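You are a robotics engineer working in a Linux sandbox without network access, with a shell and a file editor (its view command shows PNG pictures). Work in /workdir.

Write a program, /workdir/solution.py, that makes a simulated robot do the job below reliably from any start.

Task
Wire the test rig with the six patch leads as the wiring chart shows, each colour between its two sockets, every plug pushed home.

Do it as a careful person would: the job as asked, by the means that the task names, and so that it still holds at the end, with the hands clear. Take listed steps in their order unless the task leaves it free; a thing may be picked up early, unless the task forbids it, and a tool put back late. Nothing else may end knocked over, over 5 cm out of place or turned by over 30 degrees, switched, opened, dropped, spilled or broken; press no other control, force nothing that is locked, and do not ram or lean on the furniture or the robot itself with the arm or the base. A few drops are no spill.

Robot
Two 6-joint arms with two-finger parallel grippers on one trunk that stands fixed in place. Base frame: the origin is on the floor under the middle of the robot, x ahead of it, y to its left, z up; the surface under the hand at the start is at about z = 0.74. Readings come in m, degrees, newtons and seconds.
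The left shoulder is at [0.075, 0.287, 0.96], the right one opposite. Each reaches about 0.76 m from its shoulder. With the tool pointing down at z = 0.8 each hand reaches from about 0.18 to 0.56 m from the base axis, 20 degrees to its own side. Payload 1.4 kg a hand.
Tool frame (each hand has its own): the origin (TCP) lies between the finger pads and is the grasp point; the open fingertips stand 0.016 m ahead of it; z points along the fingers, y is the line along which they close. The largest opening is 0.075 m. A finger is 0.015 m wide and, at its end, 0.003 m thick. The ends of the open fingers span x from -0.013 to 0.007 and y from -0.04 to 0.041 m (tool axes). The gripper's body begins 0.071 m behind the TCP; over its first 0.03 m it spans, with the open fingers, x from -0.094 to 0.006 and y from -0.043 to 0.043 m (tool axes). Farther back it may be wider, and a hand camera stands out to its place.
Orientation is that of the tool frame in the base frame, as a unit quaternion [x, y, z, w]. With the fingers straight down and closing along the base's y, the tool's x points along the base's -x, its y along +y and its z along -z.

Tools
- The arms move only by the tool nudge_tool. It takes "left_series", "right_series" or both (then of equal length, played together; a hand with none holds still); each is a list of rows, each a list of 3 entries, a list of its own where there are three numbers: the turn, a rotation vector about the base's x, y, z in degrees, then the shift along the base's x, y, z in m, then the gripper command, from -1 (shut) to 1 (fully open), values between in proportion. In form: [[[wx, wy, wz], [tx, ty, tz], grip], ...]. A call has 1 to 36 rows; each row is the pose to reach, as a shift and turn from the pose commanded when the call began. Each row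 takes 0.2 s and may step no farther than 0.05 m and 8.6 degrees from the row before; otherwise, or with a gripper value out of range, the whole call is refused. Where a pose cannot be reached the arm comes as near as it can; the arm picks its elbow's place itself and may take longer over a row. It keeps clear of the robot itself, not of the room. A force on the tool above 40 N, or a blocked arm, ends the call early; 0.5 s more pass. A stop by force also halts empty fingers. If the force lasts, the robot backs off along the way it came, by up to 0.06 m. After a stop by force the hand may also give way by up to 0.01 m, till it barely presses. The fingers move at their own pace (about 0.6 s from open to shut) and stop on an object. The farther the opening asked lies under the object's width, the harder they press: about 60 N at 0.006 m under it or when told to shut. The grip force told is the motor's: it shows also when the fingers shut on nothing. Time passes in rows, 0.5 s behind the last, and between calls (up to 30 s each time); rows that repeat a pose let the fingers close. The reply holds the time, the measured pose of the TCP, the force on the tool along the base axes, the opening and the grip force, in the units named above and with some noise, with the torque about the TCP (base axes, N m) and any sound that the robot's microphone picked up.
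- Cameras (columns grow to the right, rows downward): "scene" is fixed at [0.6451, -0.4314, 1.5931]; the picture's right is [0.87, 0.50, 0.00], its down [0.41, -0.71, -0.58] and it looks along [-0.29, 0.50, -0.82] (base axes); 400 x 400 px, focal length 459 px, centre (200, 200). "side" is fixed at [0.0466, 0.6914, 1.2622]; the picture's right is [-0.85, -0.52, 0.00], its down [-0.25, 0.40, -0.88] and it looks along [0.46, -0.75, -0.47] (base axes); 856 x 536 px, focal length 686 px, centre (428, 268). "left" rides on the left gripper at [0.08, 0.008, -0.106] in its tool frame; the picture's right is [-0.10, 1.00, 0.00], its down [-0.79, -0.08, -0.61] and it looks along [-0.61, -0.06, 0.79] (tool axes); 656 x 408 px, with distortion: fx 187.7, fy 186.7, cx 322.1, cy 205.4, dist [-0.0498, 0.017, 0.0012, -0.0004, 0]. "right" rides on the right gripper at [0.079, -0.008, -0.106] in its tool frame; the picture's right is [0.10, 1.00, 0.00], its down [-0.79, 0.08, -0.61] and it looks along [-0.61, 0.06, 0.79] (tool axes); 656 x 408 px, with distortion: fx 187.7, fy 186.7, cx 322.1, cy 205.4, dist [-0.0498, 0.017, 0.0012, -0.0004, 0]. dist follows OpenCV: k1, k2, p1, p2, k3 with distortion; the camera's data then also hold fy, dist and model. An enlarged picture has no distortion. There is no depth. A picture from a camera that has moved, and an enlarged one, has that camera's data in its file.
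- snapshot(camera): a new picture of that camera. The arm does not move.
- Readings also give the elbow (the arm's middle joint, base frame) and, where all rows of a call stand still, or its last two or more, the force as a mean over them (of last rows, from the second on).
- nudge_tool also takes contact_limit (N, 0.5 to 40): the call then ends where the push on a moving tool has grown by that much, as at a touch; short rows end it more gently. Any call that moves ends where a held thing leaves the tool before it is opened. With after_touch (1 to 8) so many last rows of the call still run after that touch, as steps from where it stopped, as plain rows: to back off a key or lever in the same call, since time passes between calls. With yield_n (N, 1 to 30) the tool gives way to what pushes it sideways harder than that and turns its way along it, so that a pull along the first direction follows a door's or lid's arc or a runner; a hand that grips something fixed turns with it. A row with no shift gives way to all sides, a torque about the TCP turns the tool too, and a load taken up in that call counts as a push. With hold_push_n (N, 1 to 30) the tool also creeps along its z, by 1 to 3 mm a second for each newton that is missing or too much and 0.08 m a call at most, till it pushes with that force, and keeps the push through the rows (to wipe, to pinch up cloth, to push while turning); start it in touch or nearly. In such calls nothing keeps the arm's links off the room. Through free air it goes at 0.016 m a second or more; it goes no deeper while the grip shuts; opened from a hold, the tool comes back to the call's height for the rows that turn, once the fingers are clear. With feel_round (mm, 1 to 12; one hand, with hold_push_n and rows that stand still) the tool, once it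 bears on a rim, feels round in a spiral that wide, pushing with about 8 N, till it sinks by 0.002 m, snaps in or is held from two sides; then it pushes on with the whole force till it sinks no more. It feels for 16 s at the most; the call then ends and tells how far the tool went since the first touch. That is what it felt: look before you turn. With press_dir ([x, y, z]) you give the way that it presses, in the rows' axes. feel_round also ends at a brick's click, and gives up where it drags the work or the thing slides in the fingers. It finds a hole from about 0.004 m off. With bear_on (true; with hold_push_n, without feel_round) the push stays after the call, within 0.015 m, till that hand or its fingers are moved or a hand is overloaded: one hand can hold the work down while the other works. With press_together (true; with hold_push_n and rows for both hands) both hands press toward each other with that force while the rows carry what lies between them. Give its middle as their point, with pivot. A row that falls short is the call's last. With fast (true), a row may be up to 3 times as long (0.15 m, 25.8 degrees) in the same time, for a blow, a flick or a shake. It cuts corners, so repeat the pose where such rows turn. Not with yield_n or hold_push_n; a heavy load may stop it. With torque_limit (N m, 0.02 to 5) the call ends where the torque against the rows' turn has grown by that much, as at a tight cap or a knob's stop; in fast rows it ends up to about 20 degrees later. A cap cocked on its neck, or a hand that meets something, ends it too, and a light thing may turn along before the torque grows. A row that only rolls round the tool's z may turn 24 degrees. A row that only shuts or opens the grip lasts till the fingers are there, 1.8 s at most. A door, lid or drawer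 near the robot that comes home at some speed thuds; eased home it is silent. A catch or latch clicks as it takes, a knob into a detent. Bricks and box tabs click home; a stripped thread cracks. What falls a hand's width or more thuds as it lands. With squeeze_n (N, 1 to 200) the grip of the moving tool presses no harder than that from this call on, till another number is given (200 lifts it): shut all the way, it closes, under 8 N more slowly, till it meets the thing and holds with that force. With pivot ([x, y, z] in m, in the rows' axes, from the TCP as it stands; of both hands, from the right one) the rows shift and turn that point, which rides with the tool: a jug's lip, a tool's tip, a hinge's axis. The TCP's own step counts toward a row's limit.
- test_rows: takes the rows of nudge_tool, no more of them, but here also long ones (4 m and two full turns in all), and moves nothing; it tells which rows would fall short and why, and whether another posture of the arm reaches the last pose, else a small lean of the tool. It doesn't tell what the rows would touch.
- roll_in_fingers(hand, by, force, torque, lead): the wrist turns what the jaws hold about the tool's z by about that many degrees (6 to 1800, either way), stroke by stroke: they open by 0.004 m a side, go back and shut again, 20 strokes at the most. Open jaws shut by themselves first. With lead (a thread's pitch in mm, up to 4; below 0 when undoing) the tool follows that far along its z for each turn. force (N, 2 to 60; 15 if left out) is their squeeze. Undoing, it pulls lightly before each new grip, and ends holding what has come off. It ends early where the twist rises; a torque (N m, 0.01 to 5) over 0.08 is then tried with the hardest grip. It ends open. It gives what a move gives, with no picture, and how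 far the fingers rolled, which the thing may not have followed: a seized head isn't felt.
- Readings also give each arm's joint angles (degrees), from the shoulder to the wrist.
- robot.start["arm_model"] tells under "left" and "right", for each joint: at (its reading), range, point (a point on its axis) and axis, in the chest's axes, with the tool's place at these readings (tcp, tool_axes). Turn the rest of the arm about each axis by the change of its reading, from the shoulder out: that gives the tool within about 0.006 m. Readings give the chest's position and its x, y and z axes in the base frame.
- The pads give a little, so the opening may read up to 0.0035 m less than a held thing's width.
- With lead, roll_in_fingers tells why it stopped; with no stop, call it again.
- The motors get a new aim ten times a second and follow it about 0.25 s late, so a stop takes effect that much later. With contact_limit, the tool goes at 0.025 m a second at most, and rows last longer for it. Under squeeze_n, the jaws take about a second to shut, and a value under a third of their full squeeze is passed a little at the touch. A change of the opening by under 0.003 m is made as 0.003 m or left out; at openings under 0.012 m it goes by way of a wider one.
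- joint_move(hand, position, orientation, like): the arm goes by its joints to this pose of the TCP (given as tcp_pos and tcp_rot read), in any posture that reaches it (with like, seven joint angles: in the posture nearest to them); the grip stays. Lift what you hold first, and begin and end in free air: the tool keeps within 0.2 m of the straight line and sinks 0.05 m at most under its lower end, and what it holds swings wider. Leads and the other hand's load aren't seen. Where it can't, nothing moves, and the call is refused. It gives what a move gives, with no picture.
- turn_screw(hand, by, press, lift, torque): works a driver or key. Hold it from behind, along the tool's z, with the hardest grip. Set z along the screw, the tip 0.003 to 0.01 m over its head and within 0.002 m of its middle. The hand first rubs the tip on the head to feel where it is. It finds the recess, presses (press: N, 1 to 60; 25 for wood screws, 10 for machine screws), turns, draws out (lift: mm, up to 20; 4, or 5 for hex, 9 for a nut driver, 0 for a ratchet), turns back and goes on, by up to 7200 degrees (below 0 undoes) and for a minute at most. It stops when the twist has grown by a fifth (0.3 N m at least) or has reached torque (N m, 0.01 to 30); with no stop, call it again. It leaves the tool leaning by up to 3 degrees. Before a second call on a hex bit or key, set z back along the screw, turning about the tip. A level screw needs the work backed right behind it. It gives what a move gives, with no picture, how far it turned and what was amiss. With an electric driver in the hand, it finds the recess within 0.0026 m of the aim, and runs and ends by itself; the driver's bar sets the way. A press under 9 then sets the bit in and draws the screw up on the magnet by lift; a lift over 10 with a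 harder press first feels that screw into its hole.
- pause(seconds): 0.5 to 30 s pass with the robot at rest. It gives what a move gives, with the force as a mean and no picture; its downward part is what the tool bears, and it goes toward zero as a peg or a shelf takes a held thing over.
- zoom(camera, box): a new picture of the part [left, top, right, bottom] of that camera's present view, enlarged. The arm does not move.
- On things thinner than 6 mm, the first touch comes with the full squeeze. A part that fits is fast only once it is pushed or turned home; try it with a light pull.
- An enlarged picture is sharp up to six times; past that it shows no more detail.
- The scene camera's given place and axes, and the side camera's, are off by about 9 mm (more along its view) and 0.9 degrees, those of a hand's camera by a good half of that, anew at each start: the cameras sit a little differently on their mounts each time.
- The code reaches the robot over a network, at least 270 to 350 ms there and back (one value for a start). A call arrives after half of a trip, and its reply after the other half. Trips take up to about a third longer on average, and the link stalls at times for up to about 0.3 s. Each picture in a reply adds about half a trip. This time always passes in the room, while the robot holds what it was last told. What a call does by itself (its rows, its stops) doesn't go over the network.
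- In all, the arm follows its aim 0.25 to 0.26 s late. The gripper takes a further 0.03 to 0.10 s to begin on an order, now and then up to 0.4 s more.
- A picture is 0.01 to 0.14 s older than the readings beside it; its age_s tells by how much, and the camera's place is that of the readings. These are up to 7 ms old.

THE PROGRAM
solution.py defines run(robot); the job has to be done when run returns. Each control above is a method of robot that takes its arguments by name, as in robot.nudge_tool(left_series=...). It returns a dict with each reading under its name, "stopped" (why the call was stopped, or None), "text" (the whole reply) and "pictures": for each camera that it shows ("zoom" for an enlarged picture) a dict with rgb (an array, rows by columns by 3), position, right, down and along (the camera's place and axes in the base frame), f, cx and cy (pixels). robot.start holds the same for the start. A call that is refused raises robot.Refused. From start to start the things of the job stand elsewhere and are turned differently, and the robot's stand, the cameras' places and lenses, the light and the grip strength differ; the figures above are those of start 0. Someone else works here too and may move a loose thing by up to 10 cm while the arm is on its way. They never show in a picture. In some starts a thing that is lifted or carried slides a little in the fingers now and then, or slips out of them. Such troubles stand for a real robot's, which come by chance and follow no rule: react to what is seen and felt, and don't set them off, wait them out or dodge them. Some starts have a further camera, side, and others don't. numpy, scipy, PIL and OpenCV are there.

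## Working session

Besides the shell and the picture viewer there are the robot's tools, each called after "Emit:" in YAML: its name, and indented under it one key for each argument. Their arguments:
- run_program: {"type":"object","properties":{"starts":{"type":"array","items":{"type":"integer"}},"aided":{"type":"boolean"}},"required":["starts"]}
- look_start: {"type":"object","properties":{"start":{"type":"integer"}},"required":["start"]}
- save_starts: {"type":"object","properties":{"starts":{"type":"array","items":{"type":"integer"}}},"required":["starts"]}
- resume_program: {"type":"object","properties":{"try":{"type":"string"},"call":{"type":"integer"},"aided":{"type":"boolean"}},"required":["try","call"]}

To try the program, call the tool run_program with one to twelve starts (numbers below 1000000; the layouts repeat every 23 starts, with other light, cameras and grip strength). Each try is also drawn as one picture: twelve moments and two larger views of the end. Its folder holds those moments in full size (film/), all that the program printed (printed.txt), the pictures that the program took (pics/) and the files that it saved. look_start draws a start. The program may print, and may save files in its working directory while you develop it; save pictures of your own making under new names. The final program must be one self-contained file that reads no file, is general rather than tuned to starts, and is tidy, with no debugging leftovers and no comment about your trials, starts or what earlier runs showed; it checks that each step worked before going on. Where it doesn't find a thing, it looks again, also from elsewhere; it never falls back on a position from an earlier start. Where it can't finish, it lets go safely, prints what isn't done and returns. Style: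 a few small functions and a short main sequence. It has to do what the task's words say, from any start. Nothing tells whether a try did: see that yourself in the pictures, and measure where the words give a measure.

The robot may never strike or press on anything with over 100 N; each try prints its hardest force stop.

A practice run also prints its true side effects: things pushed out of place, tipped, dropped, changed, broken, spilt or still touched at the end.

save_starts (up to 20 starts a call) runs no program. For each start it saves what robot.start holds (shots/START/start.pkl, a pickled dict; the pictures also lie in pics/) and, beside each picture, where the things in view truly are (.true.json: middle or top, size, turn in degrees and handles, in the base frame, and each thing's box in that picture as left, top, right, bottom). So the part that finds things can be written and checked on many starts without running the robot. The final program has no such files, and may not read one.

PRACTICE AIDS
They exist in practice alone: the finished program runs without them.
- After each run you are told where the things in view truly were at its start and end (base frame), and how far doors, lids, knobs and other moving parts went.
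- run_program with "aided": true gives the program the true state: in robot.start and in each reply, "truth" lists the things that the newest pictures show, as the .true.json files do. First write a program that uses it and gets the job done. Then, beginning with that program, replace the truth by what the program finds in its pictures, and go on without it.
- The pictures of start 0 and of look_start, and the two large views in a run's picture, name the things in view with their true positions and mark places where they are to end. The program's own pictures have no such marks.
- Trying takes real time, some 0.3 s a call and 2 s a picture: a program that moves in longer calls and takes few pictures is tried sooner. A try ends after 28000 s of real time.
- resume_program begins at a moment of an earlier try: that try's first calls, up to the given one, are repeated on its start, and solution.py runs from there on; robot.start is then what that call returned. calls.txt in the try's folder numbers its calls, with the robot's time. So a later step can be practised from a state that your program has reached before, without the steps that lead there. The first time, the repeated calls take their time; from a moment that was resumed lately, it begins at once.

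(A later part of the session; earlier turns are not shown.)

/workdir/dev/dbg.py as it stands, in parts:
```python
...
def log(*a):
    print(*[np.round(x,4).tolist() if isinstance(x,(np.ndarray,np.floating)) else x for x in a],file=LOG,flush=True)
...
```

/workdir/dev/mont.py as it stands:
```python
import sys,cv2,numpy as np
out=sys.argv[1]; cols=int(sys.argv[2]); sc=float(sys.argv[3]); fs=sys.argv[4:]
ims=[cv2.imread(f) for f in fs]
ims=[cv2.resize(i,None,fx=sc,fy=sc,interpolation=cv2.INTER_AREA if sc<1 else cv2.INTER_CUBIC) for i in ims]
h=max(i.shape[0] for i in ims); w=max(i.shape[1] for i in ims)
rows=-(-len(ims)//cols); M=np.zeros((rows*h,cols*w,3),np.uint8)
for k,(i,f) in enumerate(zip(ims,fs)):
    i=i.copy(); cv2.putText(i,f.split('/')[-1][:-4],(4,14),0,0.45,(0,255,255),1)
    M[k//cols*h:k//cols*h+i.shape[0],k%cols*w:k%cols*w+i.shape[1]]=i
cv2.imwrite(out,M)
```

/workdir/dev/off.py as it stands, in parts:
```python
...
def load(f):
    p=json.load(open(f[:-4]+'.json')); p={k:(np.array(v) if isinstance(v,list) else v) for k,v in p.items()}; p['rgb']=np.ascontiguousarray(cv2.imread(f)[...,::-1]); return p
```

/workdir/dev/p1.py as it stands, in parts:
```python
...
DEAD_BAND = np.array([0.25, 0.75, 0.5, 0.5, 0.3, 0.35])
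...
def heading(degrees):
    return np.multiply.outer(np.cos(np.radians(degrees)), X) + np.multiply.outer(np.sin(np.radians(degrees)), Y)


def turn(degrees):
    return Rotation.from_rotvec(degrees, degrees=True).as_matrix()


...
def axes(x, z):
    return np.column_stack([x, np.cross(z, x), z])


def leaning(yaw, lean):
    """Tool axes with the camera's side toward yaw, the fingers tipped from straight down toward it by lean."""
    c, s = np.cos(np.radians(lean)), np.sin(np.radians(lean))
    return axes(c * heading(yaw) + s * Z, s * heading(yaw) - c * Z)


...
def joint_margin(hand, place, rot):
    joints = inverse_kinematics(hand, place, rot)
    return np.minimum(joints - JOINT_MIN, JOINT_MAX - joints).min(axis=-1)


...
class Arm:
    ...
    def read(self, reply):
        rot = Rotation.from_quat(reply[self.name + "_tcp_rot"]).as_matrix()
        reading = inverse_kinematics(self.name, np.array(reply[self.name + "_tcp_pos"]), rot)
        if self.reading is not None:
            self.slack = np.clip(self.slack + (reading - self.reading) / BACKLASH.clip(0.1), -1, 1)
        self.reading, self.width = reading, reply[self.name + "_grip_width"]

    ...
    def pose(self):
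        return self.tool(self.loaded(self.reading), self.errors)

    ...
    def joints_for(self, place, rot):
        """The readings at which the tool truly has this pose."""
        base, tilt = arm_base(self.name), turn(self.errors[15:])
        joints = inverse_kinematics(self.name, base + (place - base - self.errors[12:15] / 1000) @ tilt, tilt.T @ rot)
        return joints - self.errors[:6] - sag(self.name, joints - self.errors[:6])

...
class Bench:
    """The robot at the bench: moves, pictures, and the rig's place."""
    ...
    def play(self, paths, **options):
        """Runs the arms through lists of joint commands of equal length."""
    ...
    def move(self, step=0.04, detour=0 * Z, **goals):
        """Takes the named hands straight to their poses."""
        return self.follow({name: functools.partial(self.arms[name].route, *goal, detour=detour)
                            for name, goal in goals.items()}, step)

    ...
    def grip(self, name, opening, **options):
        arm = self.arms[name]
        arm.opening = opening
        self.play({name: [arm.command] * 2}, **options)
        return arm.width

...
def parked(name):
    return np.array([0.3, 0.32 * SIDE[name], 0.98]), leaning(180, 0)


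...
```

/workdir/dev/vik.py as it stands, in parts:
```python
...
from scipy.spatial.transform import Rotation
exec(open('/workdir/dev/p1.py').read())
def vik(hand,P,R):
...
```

```bash
cd /workdir; cat dev/p2.py; echo ------; cat dev/p3.py; echo ------; cat dev/dbg.py; echo -----; cat dev/e12.py; echo -----; cat dev/e13.py; cat dev/mk.sh dev/last.sh dev/ov.sh
```

```text
# ---------------------------------------------------------------- finding plugs

# A plug: its pin, and the radius of its body at distances behind the body's front.
PIN_LENGTH, PLUG_RADIUS, BODY_LENGTH = 0.016, 0.00625, 0.03
PROFILE = np.array([[0.0, 0.00625], [0.027, 0.00625], [0.03, 0.0045], [0.0301, 0.0033], [0.038, 0.0023]])

# A finger: at places along the tool's z, the x of its slanted edge and its thickness.
FINGER = ((0.0165, -0.003, 0.003), (0.0, -0.02, 0.006), (-0.02, -0.044, 0.015), (-0.055, -0.094, 0.034))

# The leads' colours: for hue (degrees), saturation and the logarithm of brightness, the values at which
# a pixel begins to count, counts fully, still counts fully, and counts no more.
ANY = (-1000, -999, 999, 1000)
COLOURS = {
    "red": ((-30, -20, 8, 16), (0.4, 0.65, 2, 3), (3.2, 3.8, 9, 10)),
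    "orange": ((12, 18, 34, 40), (0.55, 0.8, 2, 3), (3.4, 4.0, 9, 10)),
    "yellow": ((36, 42, 64, 72), (0.4, 0.7, 2, 3), (3.4, 4.0, 9, 10)),
    "blue": ((195, 208, 245, 255), (0.35, 0.6, 2, 3), (3.2, 3.8, 9, 10)),
    "white": (ANY, (-2, -1, 0.1, 0.21), (4.5, 5.1, 9, 10)),
    "black": (ANY, (-2, -1, 0.5, 0.8), (-2, -1, 3.75, 4.75)),
}


def likeness(rgb, colour):
    """From 0 to 1, how much each pixel has this lead's colour."""
    hue, saturation, value = cv2.split(cv2.cvtColor(cv2.GaussianBlur(np.float32(rgb), (0, 0), 0.8), cv2.COLOR_RGB2HSV))
    channels = (hue + 60) % 360 - 60, saturation, np.log(value + 1)
    return np.float32(np.min([np.interp(c, ends, (0, 1, 1, 0)) for c, ends in zip(channels, COLOURS[colour])], axis=0))


def plug_template(degrees, step):
    """A lying plug seen from above: 1 on it, below 0 beside it, with the body's middle in the middle."""
    points = grid(np.zeros(3), 0.026, 0.026, step)
    behind, aside = BODY_LENGTH / 2 - points @ heading(degrees), abs(points @ heading(degrees + 90))
    inside = (behind > 0) & (behind < 0.04) & (aside < np.interp(behind, *PROFILE.T))
    near = (behind > -0.008) & (behind < 0.038) & (aside < PLUG_RADIUS + 0.004) & ~inside
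    return (inside / inside.sum() - near / near.sum()).astype(np.float32)


def lying_plugs(view, colour, middle, half):
    """The plugs of this colour that lie level round this point, as (match, front, direction), best first."""
    step, angles = 0.001, np.arange(0, 360, 10)
    points = grid(middle, half, half, step)
    seen = view.sample(likeness(view.rgb, colour), points)
    matches = np.array([cv2.filter2D(seen, -1, plug_template(angle, step)) for angle in angles])
    best = matches.max(axis=0)
    peaks = np.argwhere((best == cv2.dilate(best, np.ones((17, 17)))) & (best > 0.55))
    found = [(best[i, j], points[i, j], heading(angles[matches[:, i, j].argmax()])) for i, j in peaks]
    return sorted(((match, point + way * BODY_LENGTH / 2, way) for match, point, way in found), key=lambda f: -f[0])


def outline(front, way, eye):
    """Points on the outline of a plug's body as seen from the eye, and their outward normals."""
    aside = unit(np.cross(way, eye - front))
    toward, onward = np.cross(aside, way), unit(np.cross(eye - front, aside))
    facing = way @ unit(eye - front)
    points, normals = [], []
    for side in (aside, -aside):
        for behind in np.linspace(0.002, 0.025, 12):
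            points.append(front - behind * way + PLUG_RADIUS * side)
            normals.append(side)
        for part in (0.45, 0.55, 0.65, 0.75):
            rest = np.sqrt(1 - part ** 2)
            points.append(front + PLUG_RADIUS * (part * side - np.sign(facing) * rest * toward))
            normals.append(unit(rest * onward + abs(facing) * part * side))
    return np.array(points), np.array(normals)


def edges(view, seen, points, normals, reach):
    """Planes through the camera and the colour's edge near each point, and how sharp each edge is."""
    offsets = np.arange(-reach - 0.0008, reach + 0.00081, 0.0001)
    rows = view.sample(seen, points[:, None] + offsets[:, None] * normals[:, None])
    drop = np.nan_to_num(np.lib.stride_tricks.sliding_window_view(rows, 17, axis=1) @ np.sign(np.arange(8, -9, -1)) / 8)
    found = points + offsets[8:-8][drop.argmax(axis=1), None] * normals
    rays = unit(found - view.place)
    return normals - rays * dot(normals, rays)[:, None], np.clip(3 * drop.max(axis=1) - 0.6, 0, 1)


def fit_plug(views, seen, front, way, known):
    """The plug's front and direction that fit its outline in the views, and the share of outline found.

    known(front, way) gives further misfits, in mm, for what is known of the plug beforehand."""
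    for reach in (0.0025, 0.0015, 0.001):
        found = [edges(view, image, *outline(front, way, view.place), reach) for view, image in zip(views, seen)]

        def gaps(values):
            return [1000 * np.sum((outline(values[:3], unit(values[3:]), view.place)[0] - view.place) * planes, axis=1)
                    for view, (planes, _) in zip(views, found)]

        def misfit(values):
            parts = [np.arcsinh(3 * gap) / 3 * sharp for gap, (_, sharp) in zip(gaps(values), found)]
            return np.concatenate(parts + [known(values[:3], unit(values[3:])), 20 * (values - np.r_[front, 0.03 * way])])

        values = least_squares(misfit, np.r_[front, 0.03 * way], method="lm", max_nfev=100).x
        front, way = values[:3], unit(values[3:])
    return front, way, np.mean([(abs(gap) < 0.6) & (sharp > 0.3) for gap, (_, sharp) in zip(gaps(values), found)])


def without_fingers(seen, view, arms):
    """The likeness picture with the places of the fingers marked as unknown."""
    for arm, side in itertools.product(arms, (1, -1)):
        inner = arm.width / 2 - 0.0003
        slices = [[(x, side * y, z) for x in (0.006, back) for y in (inner, inner + thick)]
                  for z, back, thick in FINGER]
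        for corners in carried(np.array([a + b for a, b in zip(slices, slices[1:])]), *arm.pose()):
            if ((corners - view.place) @ view.rot[:, 2]).min() > 0.02:
                cv2.fillConvexPoly(seen, cv2.convexHull(view.pixels(corners).round().astype(np.int32)), np.nan)
    return seen


def body_match(view, seen, fronts, ways):
    """For many guesses of a plug's pose, how much of the body's outline has its colour inside and not outside."""
    aside = unit(np.cross(ways, view.place - fronts))
    bulge = 0.75 * PLUG_RADIUS * abs(dot(ways, unit(view.place - fronts)))
    onward = unit(np.cross(view.place - fronts, aside))
    pairs = [(fronts - behind * ways + PLUG_RADIUS * side, side)
             for behind in np.arange(0.002, 0.027, 0.002) for side in (aside, -aside)]
    pairs += [(fronts + bulge[:, None] * onward + 0.004 * side, onward) for side in (aside, -aside)] * 3
    points, normals = (np.stack(column, axis=1) for column in zip(*pairs))
    inside, outside = (view.sample(seen, points + gap * normals) for gap in (-0.0013, 0.0013))
    return np.nansum(np.where(np.isnan(outside), np.minimum(2 * inside - 1, 0), 2 * inside - outside - 1), axis=1)
------


# ---------------------------------------------------------------- handling plugs

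# The hold for plugging in: the body's front and the pin's direction in the tool's axes.
END_ON = 20
END_ON_WAY = turn(END_ON * Y) @ Z
END_ON_FRONT = np.array([0.001, 0.0, 0.016]) + 0.013 * END_ON_WAY


def slant(way):
    return np.degrees(np.arctan2(way[0], way[2]))


def measure_held(bench, name, colour, cameras=tuple(SIDE)):
    """Finds from pictures how the plug lies in this hand's fingers; tells how much of its outline was found."""
    arm = bench.arms[name]
    place, rot = arm.pose()
    front, way = place + rot @ arm.plug[0], rot @ arm.plug[1]
    views = [bench.look(camera, front - 0.012 * way, 0.04) for camera in cameras]
    seen = [without_fingers(likeness(view.rgb, colour), view, bench.arms.values()) for view in views]
    twist, slide, shift = np.mgrid[-32:33:4, -10:11, -6:7].reshape(3, -1, 1)
    ways = turn(twist * rot[:, 1]) @ way
    fronts = front - 0.02 * way + (0.02 + slide / 1000) * ways + shift / 1000 * np.cross(ways, rot[:, 1])
    match = sum(body_match(view, image, fronts, ways) for view, image in zip(views, seen))
    best = np.argmax(match - np.hypot(np.hypot(twist / 3, slide), shift)[:, 0] / 5)
    front, way, share = fit_plug(views, seen, fronts[best], ways[best],
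                                 lambda front, way: [150 * (front - place) @ rot[:, 1], 30 * way @ rot[:, 1]])
    arm.plug = rot.T @ (front - place), rot.T @ way
    overlay(views, seen, front, way, 'held'); log('  held', name, arm.plug[0], round(slant(arm.plug[1]), 1), arm.plug[1][1], 'share', share, 'match', match[best])
    return share


def vise(front, way, side):
    """The helping hand's pose that grips the front of a plug from this side, all in the holding hand's axes."""
    rot = axes(-way, unit(side * Y - way * (side * way[1])))
    return front - rot @ [-0.002, 0.0, 0.011], rot


def within(pose, local):
    return pose[0] + pose[1] @ local[0], pose[1] @ local[1]


def backed(pose, distance):
    return pose[0] - distance * pose[1][..., 2], pose[1]


def meeting(bench, name, near):
    """A pose for the holding hand at which the other can take the plug and turn it, and the side it comes from."""
    arm, helper = bench.arms[name], bench.arms[OTHER[name]]
    yaw, pitch, roll = np.mgrid[-40:41:10, 15:71:9, -170:181:10].reshape(3, -1, 1)
    rots = turn(yaw * Z) @ turn((90 + pitch) * Y) @ turn(roll * Z)
    options = []
    for side, offset in itertools.product((1, -1), [0 * Z]):
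        pose = near + offset, rots
        grips = [within(pose, vise(*plug, side)) for plug in (arm.plug, (END_ON_FRONT, END_ON_WAY))]
        grips += [backed(grip, 0.05) for grip in grips]
        margin = np.min([arm.margin(*pose)] + [helper.margin(*grip) for grip in grips], axis=0)
        low = np.min([carried(HAND_CORNERS, *each)[..., 2].min(axis=-1) for each in [pose] + grips], axis=0)
        score = np.minimum(margin, 25) + 1000 * np.minimum(low - 0.83, 0)
        options.append((score.max(), (pose[0], rots[score.argmax()]), side))
    log('meeting', [o[0] for o in options])
    return max(options, key=lambda option: option[0])[1:]


def regrip(bench, name, colour, near):
    """The other hand holds the plug by its front and turns it, so that this hand can take it end-on."""
    arm, helper = bench.arms[name], bench.arms[OTHER[name]]
    pose, side = meeting(bench, name, near)
    bench.move(**{name: pose})
    helper.opening = 0.022
    bench.move(**{helper.name: backed(within(pose, vise(*arm.plug, side)), 0.05)})
    measure_held(bench, name, colour)
    pose = arm.pose()
    bench.settle(helper.name, *within(pose, vise(*arm.plug, side)), within=0.0015); state(bench, helper.name, within(pose, vise(*arm.plug, side))[0]); fixed(bench.robot, 'scene', pose[0], 0.07)
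    bench.grip(helper.name, 0.0); state(bench, helper.name)
    pose, (place, rot) = arm.pose(), helper.pose()
    helper.plug = rot.T @ (pose[0] + pose[1] @ arm.plug[0] - place), rot.T @ pose[1] @ arm.plug[1]; log(*helper.plug)
    bench.grip(name, 0.028)
    start, pose = arm.plug, arm.pose()

    def roll(count):
        parts = np.arange(1, count + 1)[:, None] / count
        ways = turn(parts * (END_ON - slant(start[1])) * Y) @ start[1]
        rears = (1 - parts) * (start[0] - 0.025 * start[1]) + parts * (END_ON_FRONT - 0.025 * END_ON_WAY)
        fronts = rears + (0.025 + 0.006 * np.sin(np.pi * parts)) * ways
        return [np.array(column) for column in zip(*(within(pose, vise(*plug, side)) for plug in zip(fronts, ways)))]

    bench.follow({helper.name: roll}, 0.01)
    place, rot = within(arm.pose(), vise(END_ON_FRONT, END_ON_WAY, side))
    goal = arm.pose()[0] + arm.pose()[1] @ END_ON_FRONT - rot @ helper.plug[0], rot
    bench.settle(helper.name, *goal, within=0.0015); state(bench, helper.name, goal[0]); fixed(bench.robot, 'scene', pose[0], 0.07)
    bench.grip(name, 0.0); state(bench, name)
    bench.grip(helper.name, 0.022)
    bench.move(0.02, **{helper.name: backed(helper.pose(), 0.03)})
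    bench.move(**{helper.name: (helper.pose()[0] - 0.06 * helper.pose()[1][:, 0], helper.pose()[1])})
    arm.plug = END_ON_FRONT, END_ON_WAY
    measure_held(bench, name, colour)
------


import pickle, time
LOG=open('log.txt','w')
def log(*a):
    print(*[np.round(x,4).tolist() if isinstance(x,(np.ndarray,np.floating)) else x for x in a],file=LOG,flush=True)
def fixed(robot,cam,point,half):
    v=View(robot.start['pictures'][cam]) if cam in robot.start['pictures'] else View(robot.snapshot(camera=cam)['pictures'][cam])
    size=np.array(v.rgb.shape[1::-1]); r=np.clip(v.focal*half/((point-v.place)@v.rot[:,2]),20,size[1]/2); m=np.clip(v.pixels(point),r,size-r)
    return robot.zoom(camera=cam,box=np.round([*(m-r),*(m+r)]).astype(int).tolist())
def state(b,name,tag=''):
    a=b.arms[name]; r=b.reply
    log(tag,r['time'],name,a.pose()[0],'F',r[name+'_force'],'T',r[name+'_ft_torque'],'w',a.width,r[name+'_grasp_force'],'cmd-q',(a.command-a.reading).round(2),r['stopped'] or '',[l for l in r['text'].split('\n') if not l.startswith(('left_','right_','chest','time','left joints','right joints'))] or '')
def keep(b,fn='bench.pkl'):
    pickle.dump(dict(rig=b.rig,arms={n:(a.errors,a.mount,a.command,a.opening,a.casts,a.plug) for n,a in b.arms.items()},sight=[(s[0].name,)+s[1:] for s in b.sightings]),open(fn,'wb'))
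def restore(robot,fn):
    d=pickle.load(open(fn,'rb'))
    for n in ('left','right','side','scene'):
        robot.start.setdefault('pictures',{})[n]=robot.snapshot(camera=n)['pictures'][n]
    robot.start.update({k:v for k,v in robot.pause(seconds=0.5).items() if k!='pictures'})
    b=Bench(robot); b.rig=d['rig']; b.reply=robot.start
    for n,a in b.arms.items(): a.errors,a.mount,a.command,a.opening,a.casts,a.plug=(d['arms'][n]+(None,))[:6]
    b.sightings=[(b.arms[s[0]],)+s[1:] for s in d['sight']]
    return b
def true_plugs(reply,colour):
    out=[]
    for t in reply.get('truth',[]):
        if t['name']==colour+' plug':
            u=heading(t['yaw']-90); out.append((np.array(t['centre'])+0.009*u,u))
    return out
def tr(b,colour,tag='',name=None,cam='side'):
    r=b.robot.snapshot(camera=cam)
    ts=[t for t in r.get('truth',[]) if t['name']==colour+' plug']
    log('  truth',tag,[(t['centre'],t['yaw'],t.get('tilt')) for t in ts], b.arms[name].pose()[0] if name else '', b.arms[name].width if name else '')
def level(b): return b.rig[2]-RIG_HEIGHT+PLUG_RADIUS
def qfind(b,name,colour,near,half=0.08,move=True):
    near=np.array([near[0],near[1],level(b)]); z=level(b)
    if move:
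        poses=[looking_at(near,leaning(180+SIDE[name]*y,l),0.22) for y in (0,-30,30,-60) for l in (-10,-25,5)]
        b.move(**{name:max(poses,key=lambda p:min(joint_margin(name,*p),15))})
    v=b.look(name,near,half); out=[]
    for m,f,u in lying_plugs(v,colour,near,half):
        out.append(fit_plug([v],[likeness(v.rgb,colour)],f,u,lambda f,u:[3000*(f[2]-z),100*u[2]]))
    log('found',[(f.round(4).tolist(),u.round(2).tolist(),q) for f,u,q in out])
    return out
def watch(b,name,point,yaws=None,leans=(-45,-35,-55),dist=0.26):
    yaws=yaws or (110,100,120,90,130,140)
    for y in yaws:
        for l in leans:
            p=looking_at(point,leaning(180+SIDE[name]*(y-180),l),dist)
            if joint_margin(name,*p)>4 and above_things(*p,0.775):
                b.move(**{name:p}); return True
    log('no watch pose')

SHOT=[0]
def overlay(views,seen,f,u,tag=''):
    ims=[]
    for v,sn in zip(views,seen):
        im=np.ascontiguousarray(np.clip(v.rgb*1.25,0,255).astype(np.uint8)[...,::-1])
        cs,_=cv2.findContours(np.isnan(sn).astype(np.uint8),cv2.RETR_EXTERNAL,cv2.CHAIN_APPROX_SIMPLE); cv2.drawContours(im,[c for c in cs if len(c)>8],-1,(255,0,255),1)
        if f is not None:
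            for p in v.pixels(np.vstack([outline(f,u,v.place)[0],f+u*PIN_LENGTH,f-u*0.03])): cv2.circle(im,tuple(np.clip(np.round(p),-999,999).astype(int).tolist()),2,(0,255,0),-1)
        ims.append(im[:,122:534])
    SHOT[0]+=1; cv2.imwrite('o%03d_%s.jpg'%(SHOT[0],tag),np.hstack(ims)); pickle.dump(([(dict(v.picture,rgb=cv2.imencode('.jpg',np.clip(v.rgb*0.85,0,255).astype(np.uint8),[1,95])[1]),v.place,v.rot) for v in views],f,u),open('o%03d.pkl'%SHOT[0],'wb'))
def torques(b,name):
    a=b.arms[name]; p,R,pts,hs=chain(name,a.reading); F,T=np.array(b.reply[name+'_force']),np.array(b.reply[name+'_ft_torque'])
    return dot(np.cross(p-pts,F)+T,hs)

def notes(r): return [l for l in r['text'].split('\n') if not l.startswith(('left_','right_','chest','time','left joints','right joints'))]
-----
def run(robot):
    b=restore(robot,'/workdir/runs/010_start0/bench.pkl'); t=time.time(); n='right'; h='left'; arm=b.arms[n]; harm=b.arms[h]
    f,u,q=min(qfind(b,n,'yellow',(0.33,-0.13)),key=lambda p:p[0][0])
    R=leaning(np.degrees(np.arctan2(u[1],u[0])),0); P=f-u*0.020-R@[0.005,0,0.016]; P[2]=level(b)-PLUG_RADIUS+0.0185
    v=b.look(n,f,0.04)
    b.grip(n,0.022); b.move(right=(P+0.04*Z,R)); v2=b.look(n,f,0.04)
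    log('tri',*fit_plug([v,v2],[likeness(x.rgb,'yellow') for x in (v,v2)],f,u,lambda f,u:[0]))
    b.settle(n,P,R); state(b,n,P)
    b.grip(n,0.0); state(b,n,'shut')
    p,R=arm.pose(); arm.plug=R.T@(f-p),R.T@u; log(*arm.plug)
    b.move(right=(P+0.09*Z,R))
    regrip(b,n,'yellow',np.array([0.36,-0.05,0.9])); keep(b)
    log(time.time()-t)
-----
def run(robot):
    b=restore(robot,'/workdir/runs/014_start0/bench.pkl'); t=time.time(); n='right'; h='left'; arm=b.arms[n]; harm=b.arms[h]
    measure_held(b,n,'yellow'); b.move(left=(harm.pose()[0]-0.06*harm.pose()[1][:,0],harm.pose()[1])); measure_held(b,n,'yellow'); fl,ul=arm.plug
    S=b.from_rig(np.array([*SOCKETS['video'],0]))
    def pose(hh,d=0*X):
        R=leaning(200,-20); R=turn(np.degrees(np.cross(R@ul,-Z)))@R
        return S+d+hh*Z-R@(fl+PIN_LENGTH*ul),R
    b.move(left=backed(harm.pose(),0.06)); b.move(left=parked('left'))
    b.move(right=pose(0.07)); b.settle(n,*pose(0.012))
    def rep(tag):
        p,R=arm.pose(); log(tag,'tip-S',(p+R@(fl+PIN_LENGTH*ul)-S)*1000,'u',R@ul,'F',b.reply[n+'_force'],'tq',torques(b,n).round(2),'dq',(arm.command-arm.reading).round(2),b.reply['stopped'] or '',[l for l in b.reply['text'].split('\n') if not l.startswith(('left_','right_','chest','time','left joints','right joints'))] or '')
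    b.settle(n,*pose(0.002)); rep('above'); b.look(n,S,0.025); keep(b)
    b.move(0.003,right=pose(-0.005)); rep('in')
    K=np.array([80,80,80,10,10,10])*np.pi/180
    for F in (3,6,9,12,16,20,25):
        p,R=arm.pose(); depth=(p+R@(fl+PIN_LENGTH*ul)-S)[2]
        q=arm.joints_for(*pose(depth)); c=q+levers(n,q,S,-F*Z)/K
        b.play({n:list(np.linspace(arm.command,c,4)[1:])+[c]*2}); rep(F)
        fixed(robot,'side',S+0.015*Z,0.035)
    log(time.time()-t)
#!/bin/bash
cd /workdir; cat "$@" > solution.py; python3 -m py_compile solution.py
#!/bin/bash
# last.sh N cols scale : log + montage of the last N zoom pictures of the newest run
cd /workdir; D=${D:-$(ls -td runs/*/ | head -1)}; echo $D; cat $D/log.txt; tail -1 $D/calls.txt; python3 dev/mont.py v/a.png $2 $3 $(ls $D/pics/*zoom.png | tail -$1)
#!/bin/bash
# ov.sh cols scale pattern... : montage of files in run dir D
cd /workdir; D=${D:-$(ls -td runs/*/ | head -1)}; c=$1; s=$2; shift 2; fs=""; for p in "$@"; do fs="$fs $(ls $D/$p)"; done; python3 dev/mont.py v/a.png $c $s $fs
```

```bash
cd /workdir; ls runs | tail -8; ls shots/0 shots/0/pics; python3 - <<'E'
import json
for k in range(0,23):
    t=json.load(open([f for f in __import__('glob').glob(f'shots/{k}/pics/*scene*.true.json')][0]))
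    ts=t if isinstance(t,list) else t.get('things',t)
    if k==0:
        for x in ts: print({a:b for a,b in x.items() if a!='box'})
E
```

```text
009_start4
010_start0
011_start0
012_start0
013_start0
014_start0
015_start0
016_start0
shots/0:
pics
start.pkl

shots/0/pics:
000_left.json
000_left.png
000_left.true.json
000_right.json
000_right.png
000_right.true.json
000_scene.json
000_scene.png
000_scene.true.json
000_side.json
000_side.png
000_side.true.json
{'name': 'red patch lead', 'centre': [0.254, -0.335, 0.742], 'corners': [[0.192, -0.361, 0.742], [0.206, -0.382, 0.742], [0.329, -0.304, 0.746], [0.31, -0.276, 0.746]], 'top_z': 0.746}
{'name': 'red plug', 'centre': [0.354, -0.288, 0.746], 'size': [0.013, 0.013, 0.046], 'yaw': 124.0, 'tilt': 90, 'foot_top_z': [0.738, 0.754]}
{'name': 'red plug', 'centre': [0.335, -0.259, 0.746], 'size': [0.013, 0.013, 0.046], 'yaw': 124.0, 'tilt': 90, 'foot_top_z': [0.738, 0.754]}
{'name': 'orange patch lead', 'centre': [0.279, 0.238, 0.742], 'corners': [[0.207, 0.235, 0.742], [0.212, 0.213, 0.742], [0.36, 0.237, 0.746], [0.354, 0.27, 0.746]], 'top_z': 0.746}
{'name': 'orange plug', 'centre': [0.39, 0.243, 0.746], 'size': [0.013, 0.013, 0.046], 'yaw': 101.0, 'tilt': 90, 'foot_top_z': [0.738, 0.754]}
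{'name': 'orange plug', 'centre': [0.383, 0.276, 0.746], 'size': [0.013, 0.013, 0.046], 'yaw': 101.0, 'tilt': 90, 'foot_top_z': [0.738, 0.754]}
{'name': 'black patch lead', 'centre': [0.371, -0.047, 0.744], 'corners': [[0.334, 0.021, 0.746], [0.365, -0.111, 0.742], [0.401, -0.102, 0.747], [0.365, 0.035, 0.746]], 'top_z': 0.748}
{'name': 'black plug', 'centre': [0.353, 0.063, 0.746], 'size': [0.013, 0.013, 0.046], 'yaw': -157.0, 'tilt': 90, 'foot_top_z': [0.738, 0.754]}
{'name': 'black plug', 'centre': [0.322, 0.049, 0.746], 'size': [0.013, 0.013, 0.046], 'yaw': -157.0, 'tilt': 90, 'foot_top_z': [0.738, 0.754]}
{'name': 'yellow patch lead', 'centre': [0.298, -0.048, 0.742], 'corners': [[0.263, 0.014, 0.742], [0.309, -0.129, 0.746], [0.341, -0.117, 0.746], [0.285, 0.023, 0.742]], 'top_z': 0.746}
{'name': 'yellow plug', 'centre': [0.319, -0.157, 0.746], 'size': [0.013, 0.013, 0.046], 'yaw': 20.0, 'tilt': 90, 'foot_top_z': [0.738, 0.754]}
{'name': 'yellow plug', 'centre': [0.351, -0.145, 0.746], 'size': [0.013, 0.013, 0.046], 'yaw': 20.0, 'tilt': 90, 'foot_top_z': [0.738, 0.754]}
{'name': 'white patch lead', 'centre': [0.397, 0.208, 0.742], 'corners': [[0.33, 0.199, 0.742], [0.472, 0.186, 0.746], [0.479, 0.22, 0.746], [0.328, 0.223, 0.742]], 'top_z': 0.746}
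{'name': 'white plug', 'centre': [0.501, 0.18, 0.746], 'size': [0.013, 0.013, 0.046], 'yaw': 78.0, 'tilt': 90, 'foot_top_z': [0.738, 0.754]}
{'name': 'white plug', 'centre': [0.508, 0.214, 0.746], 'size': [0.013, 0.013, 0.046], 'yaw': 78.0, 'tilt': 90, 'foot_top_z': [0.738, 0.754]}
{'name': 'blue patch lead', 'centre': [0.347, -0.213, 0.742], 'corners': [[0.277, -0.221, 0.742], [0.424, -0.239, 0.746], [0.428, -0.205, 0.746], [0.28, -0.195, 0.742]], 'top_z': 0.746}
```

View /workdir/start0/pics/000_side.png

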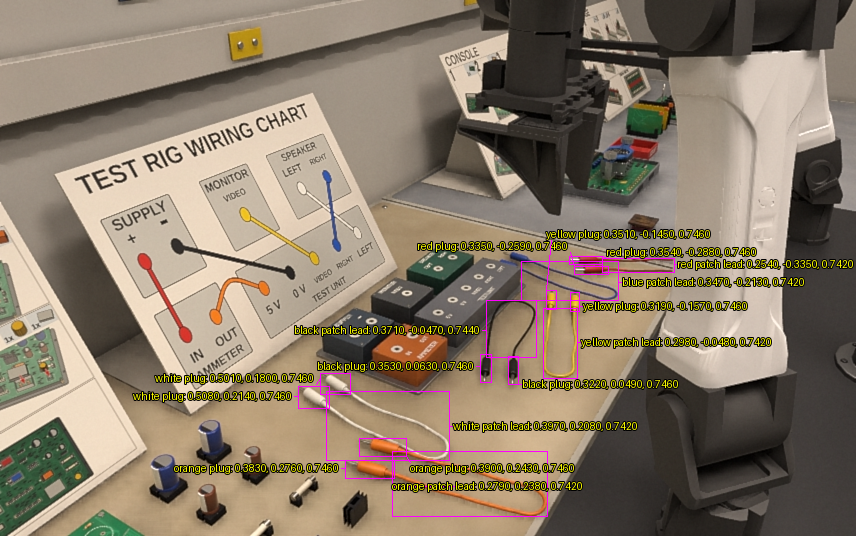

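View /workdir/start0/pics/000_scene.png

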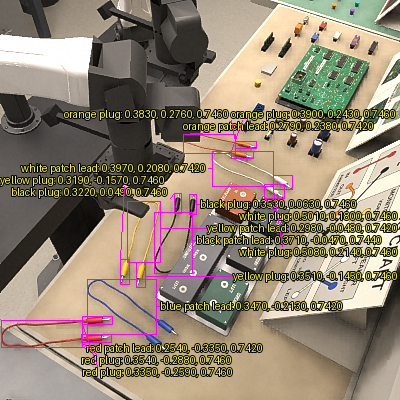

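```bash
cd /workdir; cat runs/016_start0/log.txt | cut -c1-330; grep -h -i "NOTE\|short" runs/015_start0/log.txt | head -3 | cut -c1-400; ls runs/016_start0/pics | tail -20 | tr '\n' ' '; python3 dev/mont.py v/a.png 3 0.7 $(ls runs/016_start0/pics/*zoom.png | tail -12 | head -6)
```

```text
  held right [0.0048, -0.0005, 0.0288] 15.6 0.0022 share 0.4375 match 25.092899322509766
  held right [0.006, -0.0006, 0.027] 23.3 -0.0001 share 0.2188 match 5.671000003814697
NOTE 135.6 ['left hand out of reach, approached as far as the arm can: row 2 (row 2: joint 4 at its end (1 is at the shoulder); short by 0.02 m and 0.0 degrees)']
above tip-S [-1.2558, -0.7362, 1.1561] u [-0.003, -0.0013, -1.0] F [2.5, 1.8, 0.4] tq [0.07, -0.52, -1.14, -0.68, 0.04, 0.05] dq [0.04, 0.23, 0.23, -0.14, -0.29, -0.04]  
in tip-S [-1.7484, -1.5181, -3.5852] u [-0.0043, -0.0038, -1.0] F [-0.3, -0.7, 3.4] tq [-0.17, -1.31, -0.66, 0.02, -0.07, -0.04] dq [-0.1, 1.04, 0.26, -1.03, 0.13, 0.04]  
3 tip-S [-2.036, -1.6001, -4.0701] u [-0.0059, -0.0043, -1.0] F [-1.6, -0.6, 2.6] tq [0.19, -0.94, -0.18, 0.19, 0.06, -0.03] dq [-0.07, 0.97, 0.42, 0.68, 0.19, 0.02]  
6 tip-S [-2.4061, -1.8553, -5.1702] u [-0.006, -0.0045, -1.0] F [0.2, 0.4, 4.7] tq [0.09, -2.02, -1.4, -0.32, -0.0, 0.01] dq [-0.08, 1.9, 0.84, 1.83, 0.32, 0.03]  
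9 tip-S [-2.8846, -1.995, -6.9762] u [-0.0095, -0.006, -0.9999] F [-2.2, -1.3, 8.3] tq [0.04, -3.26, -1.45, 0.06, -0.0, -0.01] dq [-0.06, 2.66, 1.58, 2.63, 0.33, 0.17]  
12 tip-S [-3.1276, -1.9792, -10.8323] u [-0.0116, -0.0063, -0.9999] F [1.0, 0.3, 9.5] tq [-0.13, -4.19, -2.95, -0.75, -0.09, -0.01] dq [0.05, 3.3, 2.13, 3.82, 0.4, 0.15]  
16 tip-S [-4.0472, -2.4357, -12.8155] u [-0.0134, -0.0067, -0.9999] F [-1.0, -0.4, 14.4] tq [0.1, -5.98, -3.54, -0.54, -0.04, -0.02] dq [0.02, 4.84, 2.9, 4.73, 0.54, 0.15]  
20 tip-S [-4.9014, -2.8883, -14.7798] u [-0.0184, -0.0094, -0.9998] F [0.5, -0.1, 19.0] tq [-0.15, -8.05, -5.19, -1.02, -0.08, -0.01] dq [-0.01, 5.99, 3.91, 5.55, 0.68, 0.26]  
25 tip-S [-7.7303, -4.2928, -19.7738] u [-0.0315, -0.0157, -0.9994] F [-1.4, -1.0, 22.3] tq [-0.04, -9.18, -5.31, -0.72, -0.05, -0.0] dq [-0.03, 7.09, 5.02, 6.63, 0.79, 0.31]  
70.00736045837402
106_zoom.json 106_zoom.png 107_zoom.json 107_zoom.png 122_zoom.json 122_zoom.png 125_zoom.json 125_zoom.png 128_zoom.json 128_zoom.png 130_zoom.json 130_zoom.png 132_zoom.json 132_zoom.png 135_zoom.json 135_zoom.png 137_zoom.json 137_zoom.png 139_zoom.json 139_zoom.png 
```

View /workdir/v/a.png

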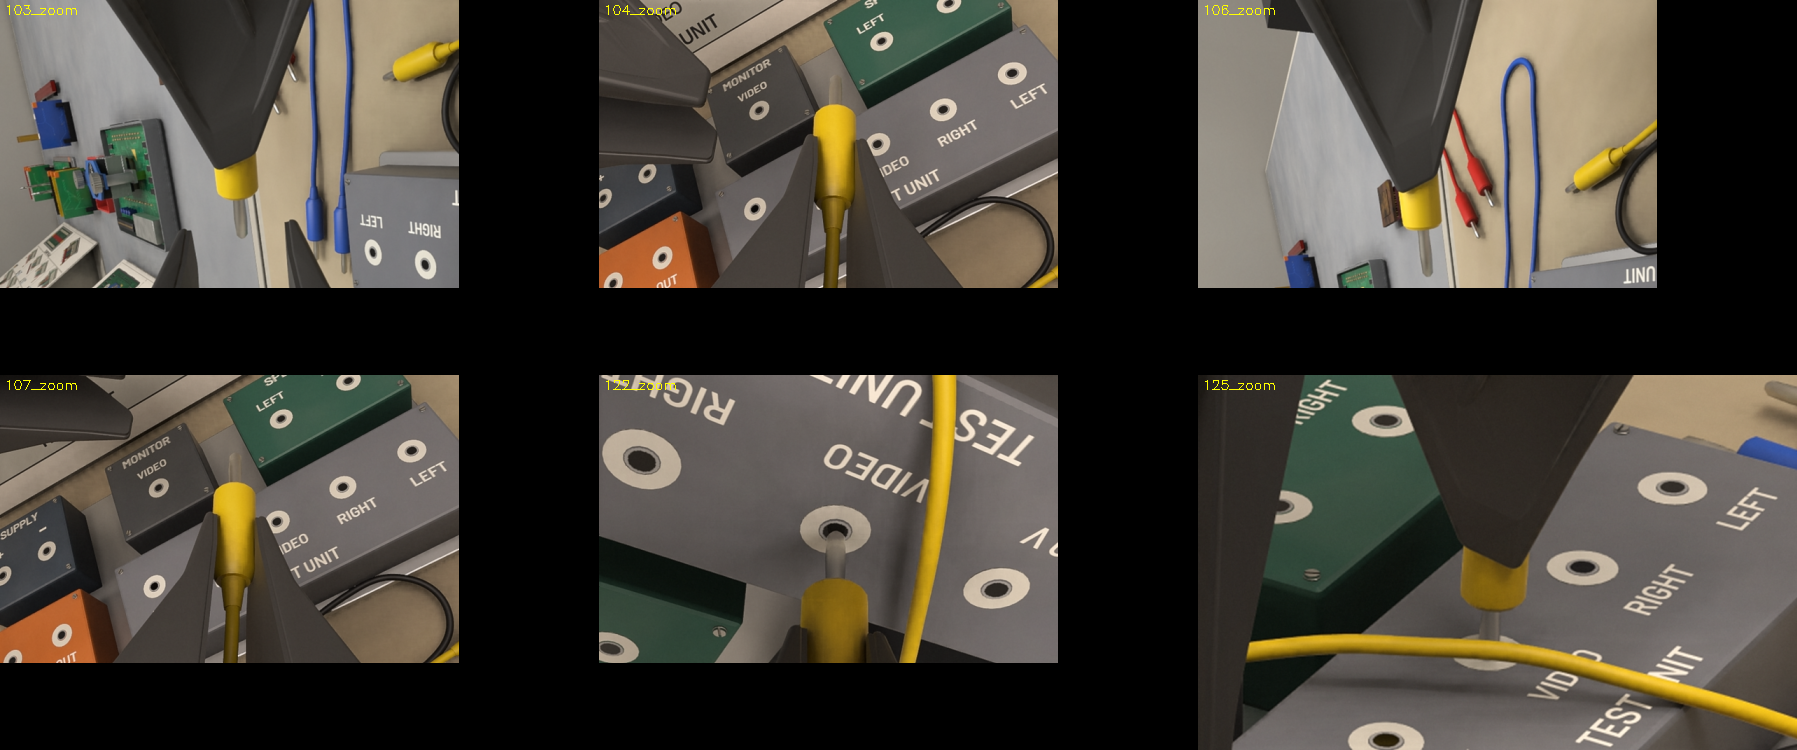

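```bash
cd /workdir; python3 - <<'E'
import json,glob
t=json.load(open('shots/0/pics/000_scene.true.json')); 
t=t if isinstance(t,list) else t['things']
for f in glob.glob('shots/0/pics/*.true.json'):
    t=json.load(open(f)); t=t if isinstance(t,list) else t['things']
    print(f[-22:],[x['name'] for x in t if 'plug' not in x['name'] and 'lead' not in x['name']])
E
cat dev/t7.py | head -30; ls dev; cat dev/mont.py
```

```text
ics/000_side.true.json []
cs/000_scene.true.json []
cs/000_right.true.json []
ics/000_left.true.json []
import pickle,cv2,numpy as np
ims=[]
for s in (0,2,4):
    data,fing,tops=pickle.load(open(f'runs/009_start{s}/data.pkl','rb'))
    seen=set()
    for t in tops:
        if t[1] in seen: continue
        seen.add(t[1]); ims.append(t[2]['rgb'][:,122:534])
    ims.append(fing[1][2]['rgb'][:,122:534])
print(len(ims))
while len(ims)%5: ims.append(ims[0]*0)
M=np.vstack([np.hstack(ims[i:i+5]) for i in range(0,len(ims),5)])
cv2.imwrite('v/a.png',cv2.resize(M[...,::-1],None,fx=0.8,fy=0.8,interpolation=cv2.INTER_AREA))
base.py
dbg.py
e10.py
e11.py
e12.py
e13.py
e2.py
e3.py
e4.py
e5.py
e6.py
e7.py
e8.py
e9.py
fit.py
ik.py
kin.py
kin2.py
last.sh
m1.py
mk.sh
mont.py
off.py
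ov.sh
p1.py
p2.py
p3.py
pnp.pkl
rig.py
t1.py
t10.py
t11.py
t2.py
t3.py
t4.py
t5.py
t6.py
t7.py
t8.py
t9.py
vik.py
import sys,cv2,numpy as np
out=sys.argv[1]; cols=int(sys.argv[2]); sc=float(sys.argv[3]); fs=sys.argv[4:]
ims=[cv2.imread(f) for f in fs]
ims=[cv2.resize(i,None,fx=sc,fy=sc,interpolation=cv2.INTER_AREA if sc<1 else cv2.INTER_CUBIC) for i in ims]
h=max(i.shape[0] for i in ims); w=max(i.shape[1] for i in ims)
rows=-(-len(ims)//cols); M=np.zeros((rows*h,cols*w,3),np.uint8)
for k,(i,f) in enumerate(zip(ims,fs)):
    i=i.copy(); cv2.putText(i,f.split('/')[-1][:-4],(4,14),0,0.45,(0,255,255),1)
    M[k//cols*h:k//cols*h+i.shape[0],k%cols*w:k%cols*w+i.shape[1]]=i
cv2.imwrite(out,M)
```

```bash
cd /workdir; python3 - <<'E'
import re
s=open('dev/p1.py').read()
s=s.replace("    return np.column_stack([x, np.cross(z, x), z])","    return np.stack([x, np.cross(z, x), z], axis=-1)")
s=s.replace("""    c, s = np.cos(np.radians(lean)), np.sin(np.radians(lean))
    return axes(c * heading(yaw) + s * Z, s * heading(yaw) - c * Z)""","""    c, s = np.cos(np.radians(lean))[..., None], np.sin(np.radians(lean))[..., None]
    return axes(c * heading(yaw) + s * Z, s * heading(yaw) - c * Z)""")
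open('dev/p1.py','w').write(s)
exec(s)
for tau in (20,28):
    print('tau',tau)
    way=turn(tau*Y)@Z; front=np.array([0.001,0,0.016])+0.013*way
    yaws=np.arange(90,271,5); R=leaning(yaws,-tau+0*yaws)
    for x in (0.43,0.48,0.53,0.58,0.61):
        row=[]
        for y in np.arange(-0.2,0.31,0.05):
            m=np.min([joint_margin('left',np.array([x,y,0.776+h])-R@front,R) for h in (0,0.076)],axis=0)
            ok=m>min(m.max(),12)-0.5; k=np.where(ok)[0][np.abs(yaws[ok]-180).argmin()]
            row.append('%3d/%3d'%(m.max(),yaws[k]))
        print(x,' '.join(row))
E
```

```text
tau 20
0.43 -11/180 -11/180  11/140  36/180  42/180  46/180  49/180  51/180  52/180  53/180  53/180
0.48 -11/180 -11/180 -11/180   9/145  32/180  40/180  44/180  46/180  48/180  49/180  49/180
0.53 -11/180 -11/180 -11/180 -11/180 -11/180  22/180  35/180  39/180  41/180  42/180  43/180
0.58 -11/180 -11/180 -11/180 -11/180 -11/180 -11/180 -11/180  15/180  24/180  29/180  30/180
0.61 -11/180 -11/180 -11/180 -11/180 -11/180 -11/180 -11/180 -11/180 -11/180   1/180   5/180
tau 28
0.43 -11/180  12/135  37/180  52/180  56/180  60/180  61/180  57/180  55/180  54/180  53/180
0.48 -11/180 -11/180  14/150  36/180  50/180  55/180  58/180  60/180  61/180  61/180  61/180
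0.53 -11/180 -11/180 -11/180   8/145  30/180  43/180  52/180  54/180  56/180  57/180  57/180
0.58 -11/180 -11/180 -11/180 -11/180 -11/180  17/175  31/180  39/180  45/180  48/180  49/180
0.61 -11/180 -11/180 -11/180 -11/180 -11/180 -11/180   9/165  22/180  30/180  33/180  35/180
```

```bash
cd /workdir; cat > dev/e14.py <<'E'
def run(robot):
    b=Bench(robot); n='right'; arm=b.arms[n]; rng=np.random.default_rng(1)
    b.grip(n,0.0); b.move(left=parked('left'))
    np.set_printoptions(linewidth=200,suppress=True)
    for k in range(6):
        R=leaning(180+rng.uniform(-20,20),-rng.uniform(15,30)); P=np.array([rng.uniform(.42,.52),rng.uniform(-.2,-.05),0.87])
        b.move(right=(P+0.05*Z+rng.normal(0,0.01,3),R)); b.move(0.012,right=(P,R))
        for it in range(4):
            at,rot=arm.pose(); e=(at+rot@(0.04*Z)-P-R@(0.04*Z))*1000; gap=arm.joints_for(P,R)-arm.reading; d=arm.command-arm.reading
            log(k,it,'e',e.round(1),'gap',gap.round(2),'dq',d.round(2))
            if it==3: break
            band=DEAD_BAND*0.9; lead=np.clip(12*gap,-band,band)
            lead=np.where(d*lead>lead**2,d,lead)
            b.play({n:[arm.reading+gap+lead]*2})
E
dev/mk.sh dev/p1.py dev/p2.py dev/dbg.py dev/e14.py
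```

```text
(no output)
```

Emit:
run_program:
  starts: [0,2]

```text
start 0: the program ran to its end; ended at 50 s after 32 calls; force stops 0; side effects: none; picture: runs/017_start0/film.png
truly, at the start (base frame, m): red patch lead middle [0.254, -0.335, 0.742]; red plug middle [0.354, -0.288, 0.746], turned 124.0 degrees; red plug middle [0.335, -0.259, 0.746], turned 124.0 degrees; orange patch lead middle [0.279, 0.238, 0.742]; orange plug middle [0.39, 0.243, 0.746], turned 101.0 degrees; orange plug middle [0.383, 0.276, 0.746], turned 101.0 degrees; black patch lead middle [0.371, -0.047, 0.744]; black plug middle [0.353, 0.063, 0.746], turned -157.0 degrees; black plug middle [0.322, 0.049, 0.746], turned -157.0 degrees; yellow patch lead middle [0.298, -0.048, 0.742]; yellow plug middle [0.319, -0.157, 0.746], turned 20.0 degrees; yellow plug middle [0.351, -0.145, 0.746], turned 20.0 degrees; white patch lead middle [0.397, 0.208, 0.742]; white plug middle [0.501, 0.18, 0.746], turned 78.0 degrees; white plug middle [0.508, 0.214, 0.746], turned 78.0 degrees; blue patch lead middle [0.347, -0.213, 0.742]
truly, at the end (base frame, m): red patch lead middle [0.254, -0.335, 0.742]; red plug middle [0.354, -0.288, 0.746], turned 124.0 degrees; red plug middle [0.335, -0.259, 0.746], turned 124.0 degrees; orange patch lead middle [0.279, 0.238, 0.742]; orange plug middle [0.39, 0.243, 0.746], turned 101.0 degrees; orange plug middle [0.383, 0.276, 0.746], turned 101.0 degrees; black patch lead middle [0.371, -0.047, 0.744]; black plug middle [0.353, 0.063, 0.746], turned -157.0 degrees; black plug middle [0.322, 0.049, 0.746], turned -157.0 degrees; yellow patch lead middle [0.298, -0.048, 0.742]; yellow plug middle [0.319, -0.157,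 0.746], turned 20.0 degrees; yellow plug middle [0.351, -0.145, 0.746], turned 20.0 degrees; white patch lead middle [0.397, 0.208, 0.742]; white plug middle [0.501, 0.18, 0.746], turned 78.0 degrees; white plug middle [0.508, 0.214, 0.746], turned 78.0 degrees; blue patch lead middle [0.347, -0.213, 0.742]

start 2: the program ran to its end; ended at 49 s after 32 calls; force stops 0; side effects: none; picture: runs/017_start2/film.png
truly, at the start (base frame, m): red patch lead middle [0.381, -0.293, 0.742]; red plug middle [0.489, -0.318, 0.746], turned 86.0 degrees; red plug middle [0.491, -0.284, 0.746], turned 86.0 degrees; orange patch lead middle [0.465, 0.255, 0.742]; orange plug middle [0.574, 0.236, 0.746], turned 89.0 degrees; orange plug middle [0.574, 0.27, 0.746], turned 89.0 degrees; black patch lead middle [0.348, -0.122, 0.742]; black plug middle [0.349, -0.033, 0.746], turned 167.0 degrees; black plug middle [0.315, -0.025, 0.746], turned 167.0 degrees; yellow patch lead middle [0.25, -0.02, 0.742]; yellow plug middle [0.272, -0.129, 0.746], turned 20.0 degrees; yellow plug middle [0.303, -0.117, 0.746], turned 20.0 degrees; white patch lead middle [0.279, 0.151, 0.742]; white plug middle [0.389, 0.164, 0.746], turned 106.0 degrees; white plug middle [0.38, 0.197, 0.746], turned 106.0 degrees; blue patch lead middle [0.358, -0.206, 0.742]
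truly, at the end (base frame, m): red patch lead middle [0.381, -0.293, 0.742]; red plug middle [0.489, -0.318, 0.746], turned 86.0 degrees; red plug middle [0.491, -0.284, 0.746], turned 86.0 degrees; orange patch lead middle [0.465, 0.255, 0.742]; orange plug middle [0.574, 0.236, 0.746], turned 89.0 degrees; orange plug middle [0.574, 0.27, 0.746], turned 89.0 degrees; black patch lead middle [0.348, -0.122, 0.742]; black plug middle [0.349, -0.033, 0.746], turned 167.0 degrees; black plug middle [0.315, -0.025, 0.746], turned 167.0 degrees; yellow patch lead middle [0.25, -0.02, 0.742]; yellow plug middle [0.272, -0.129, 0.746], turned 20.0 degrees; yellow plug middle [0.303, -0.117, 0.746], turned 20.0 degrees; white patch lead middle [0.279, 0.151, 0.742]; white plug middle [0.389, 0.164, 0.746], turned 106.0 degrees; white plug middle [0.38, 0.197, 0.746], turned 106.0 degrees; blue patch lead middle [0.358, -0.206, 0.742]
```

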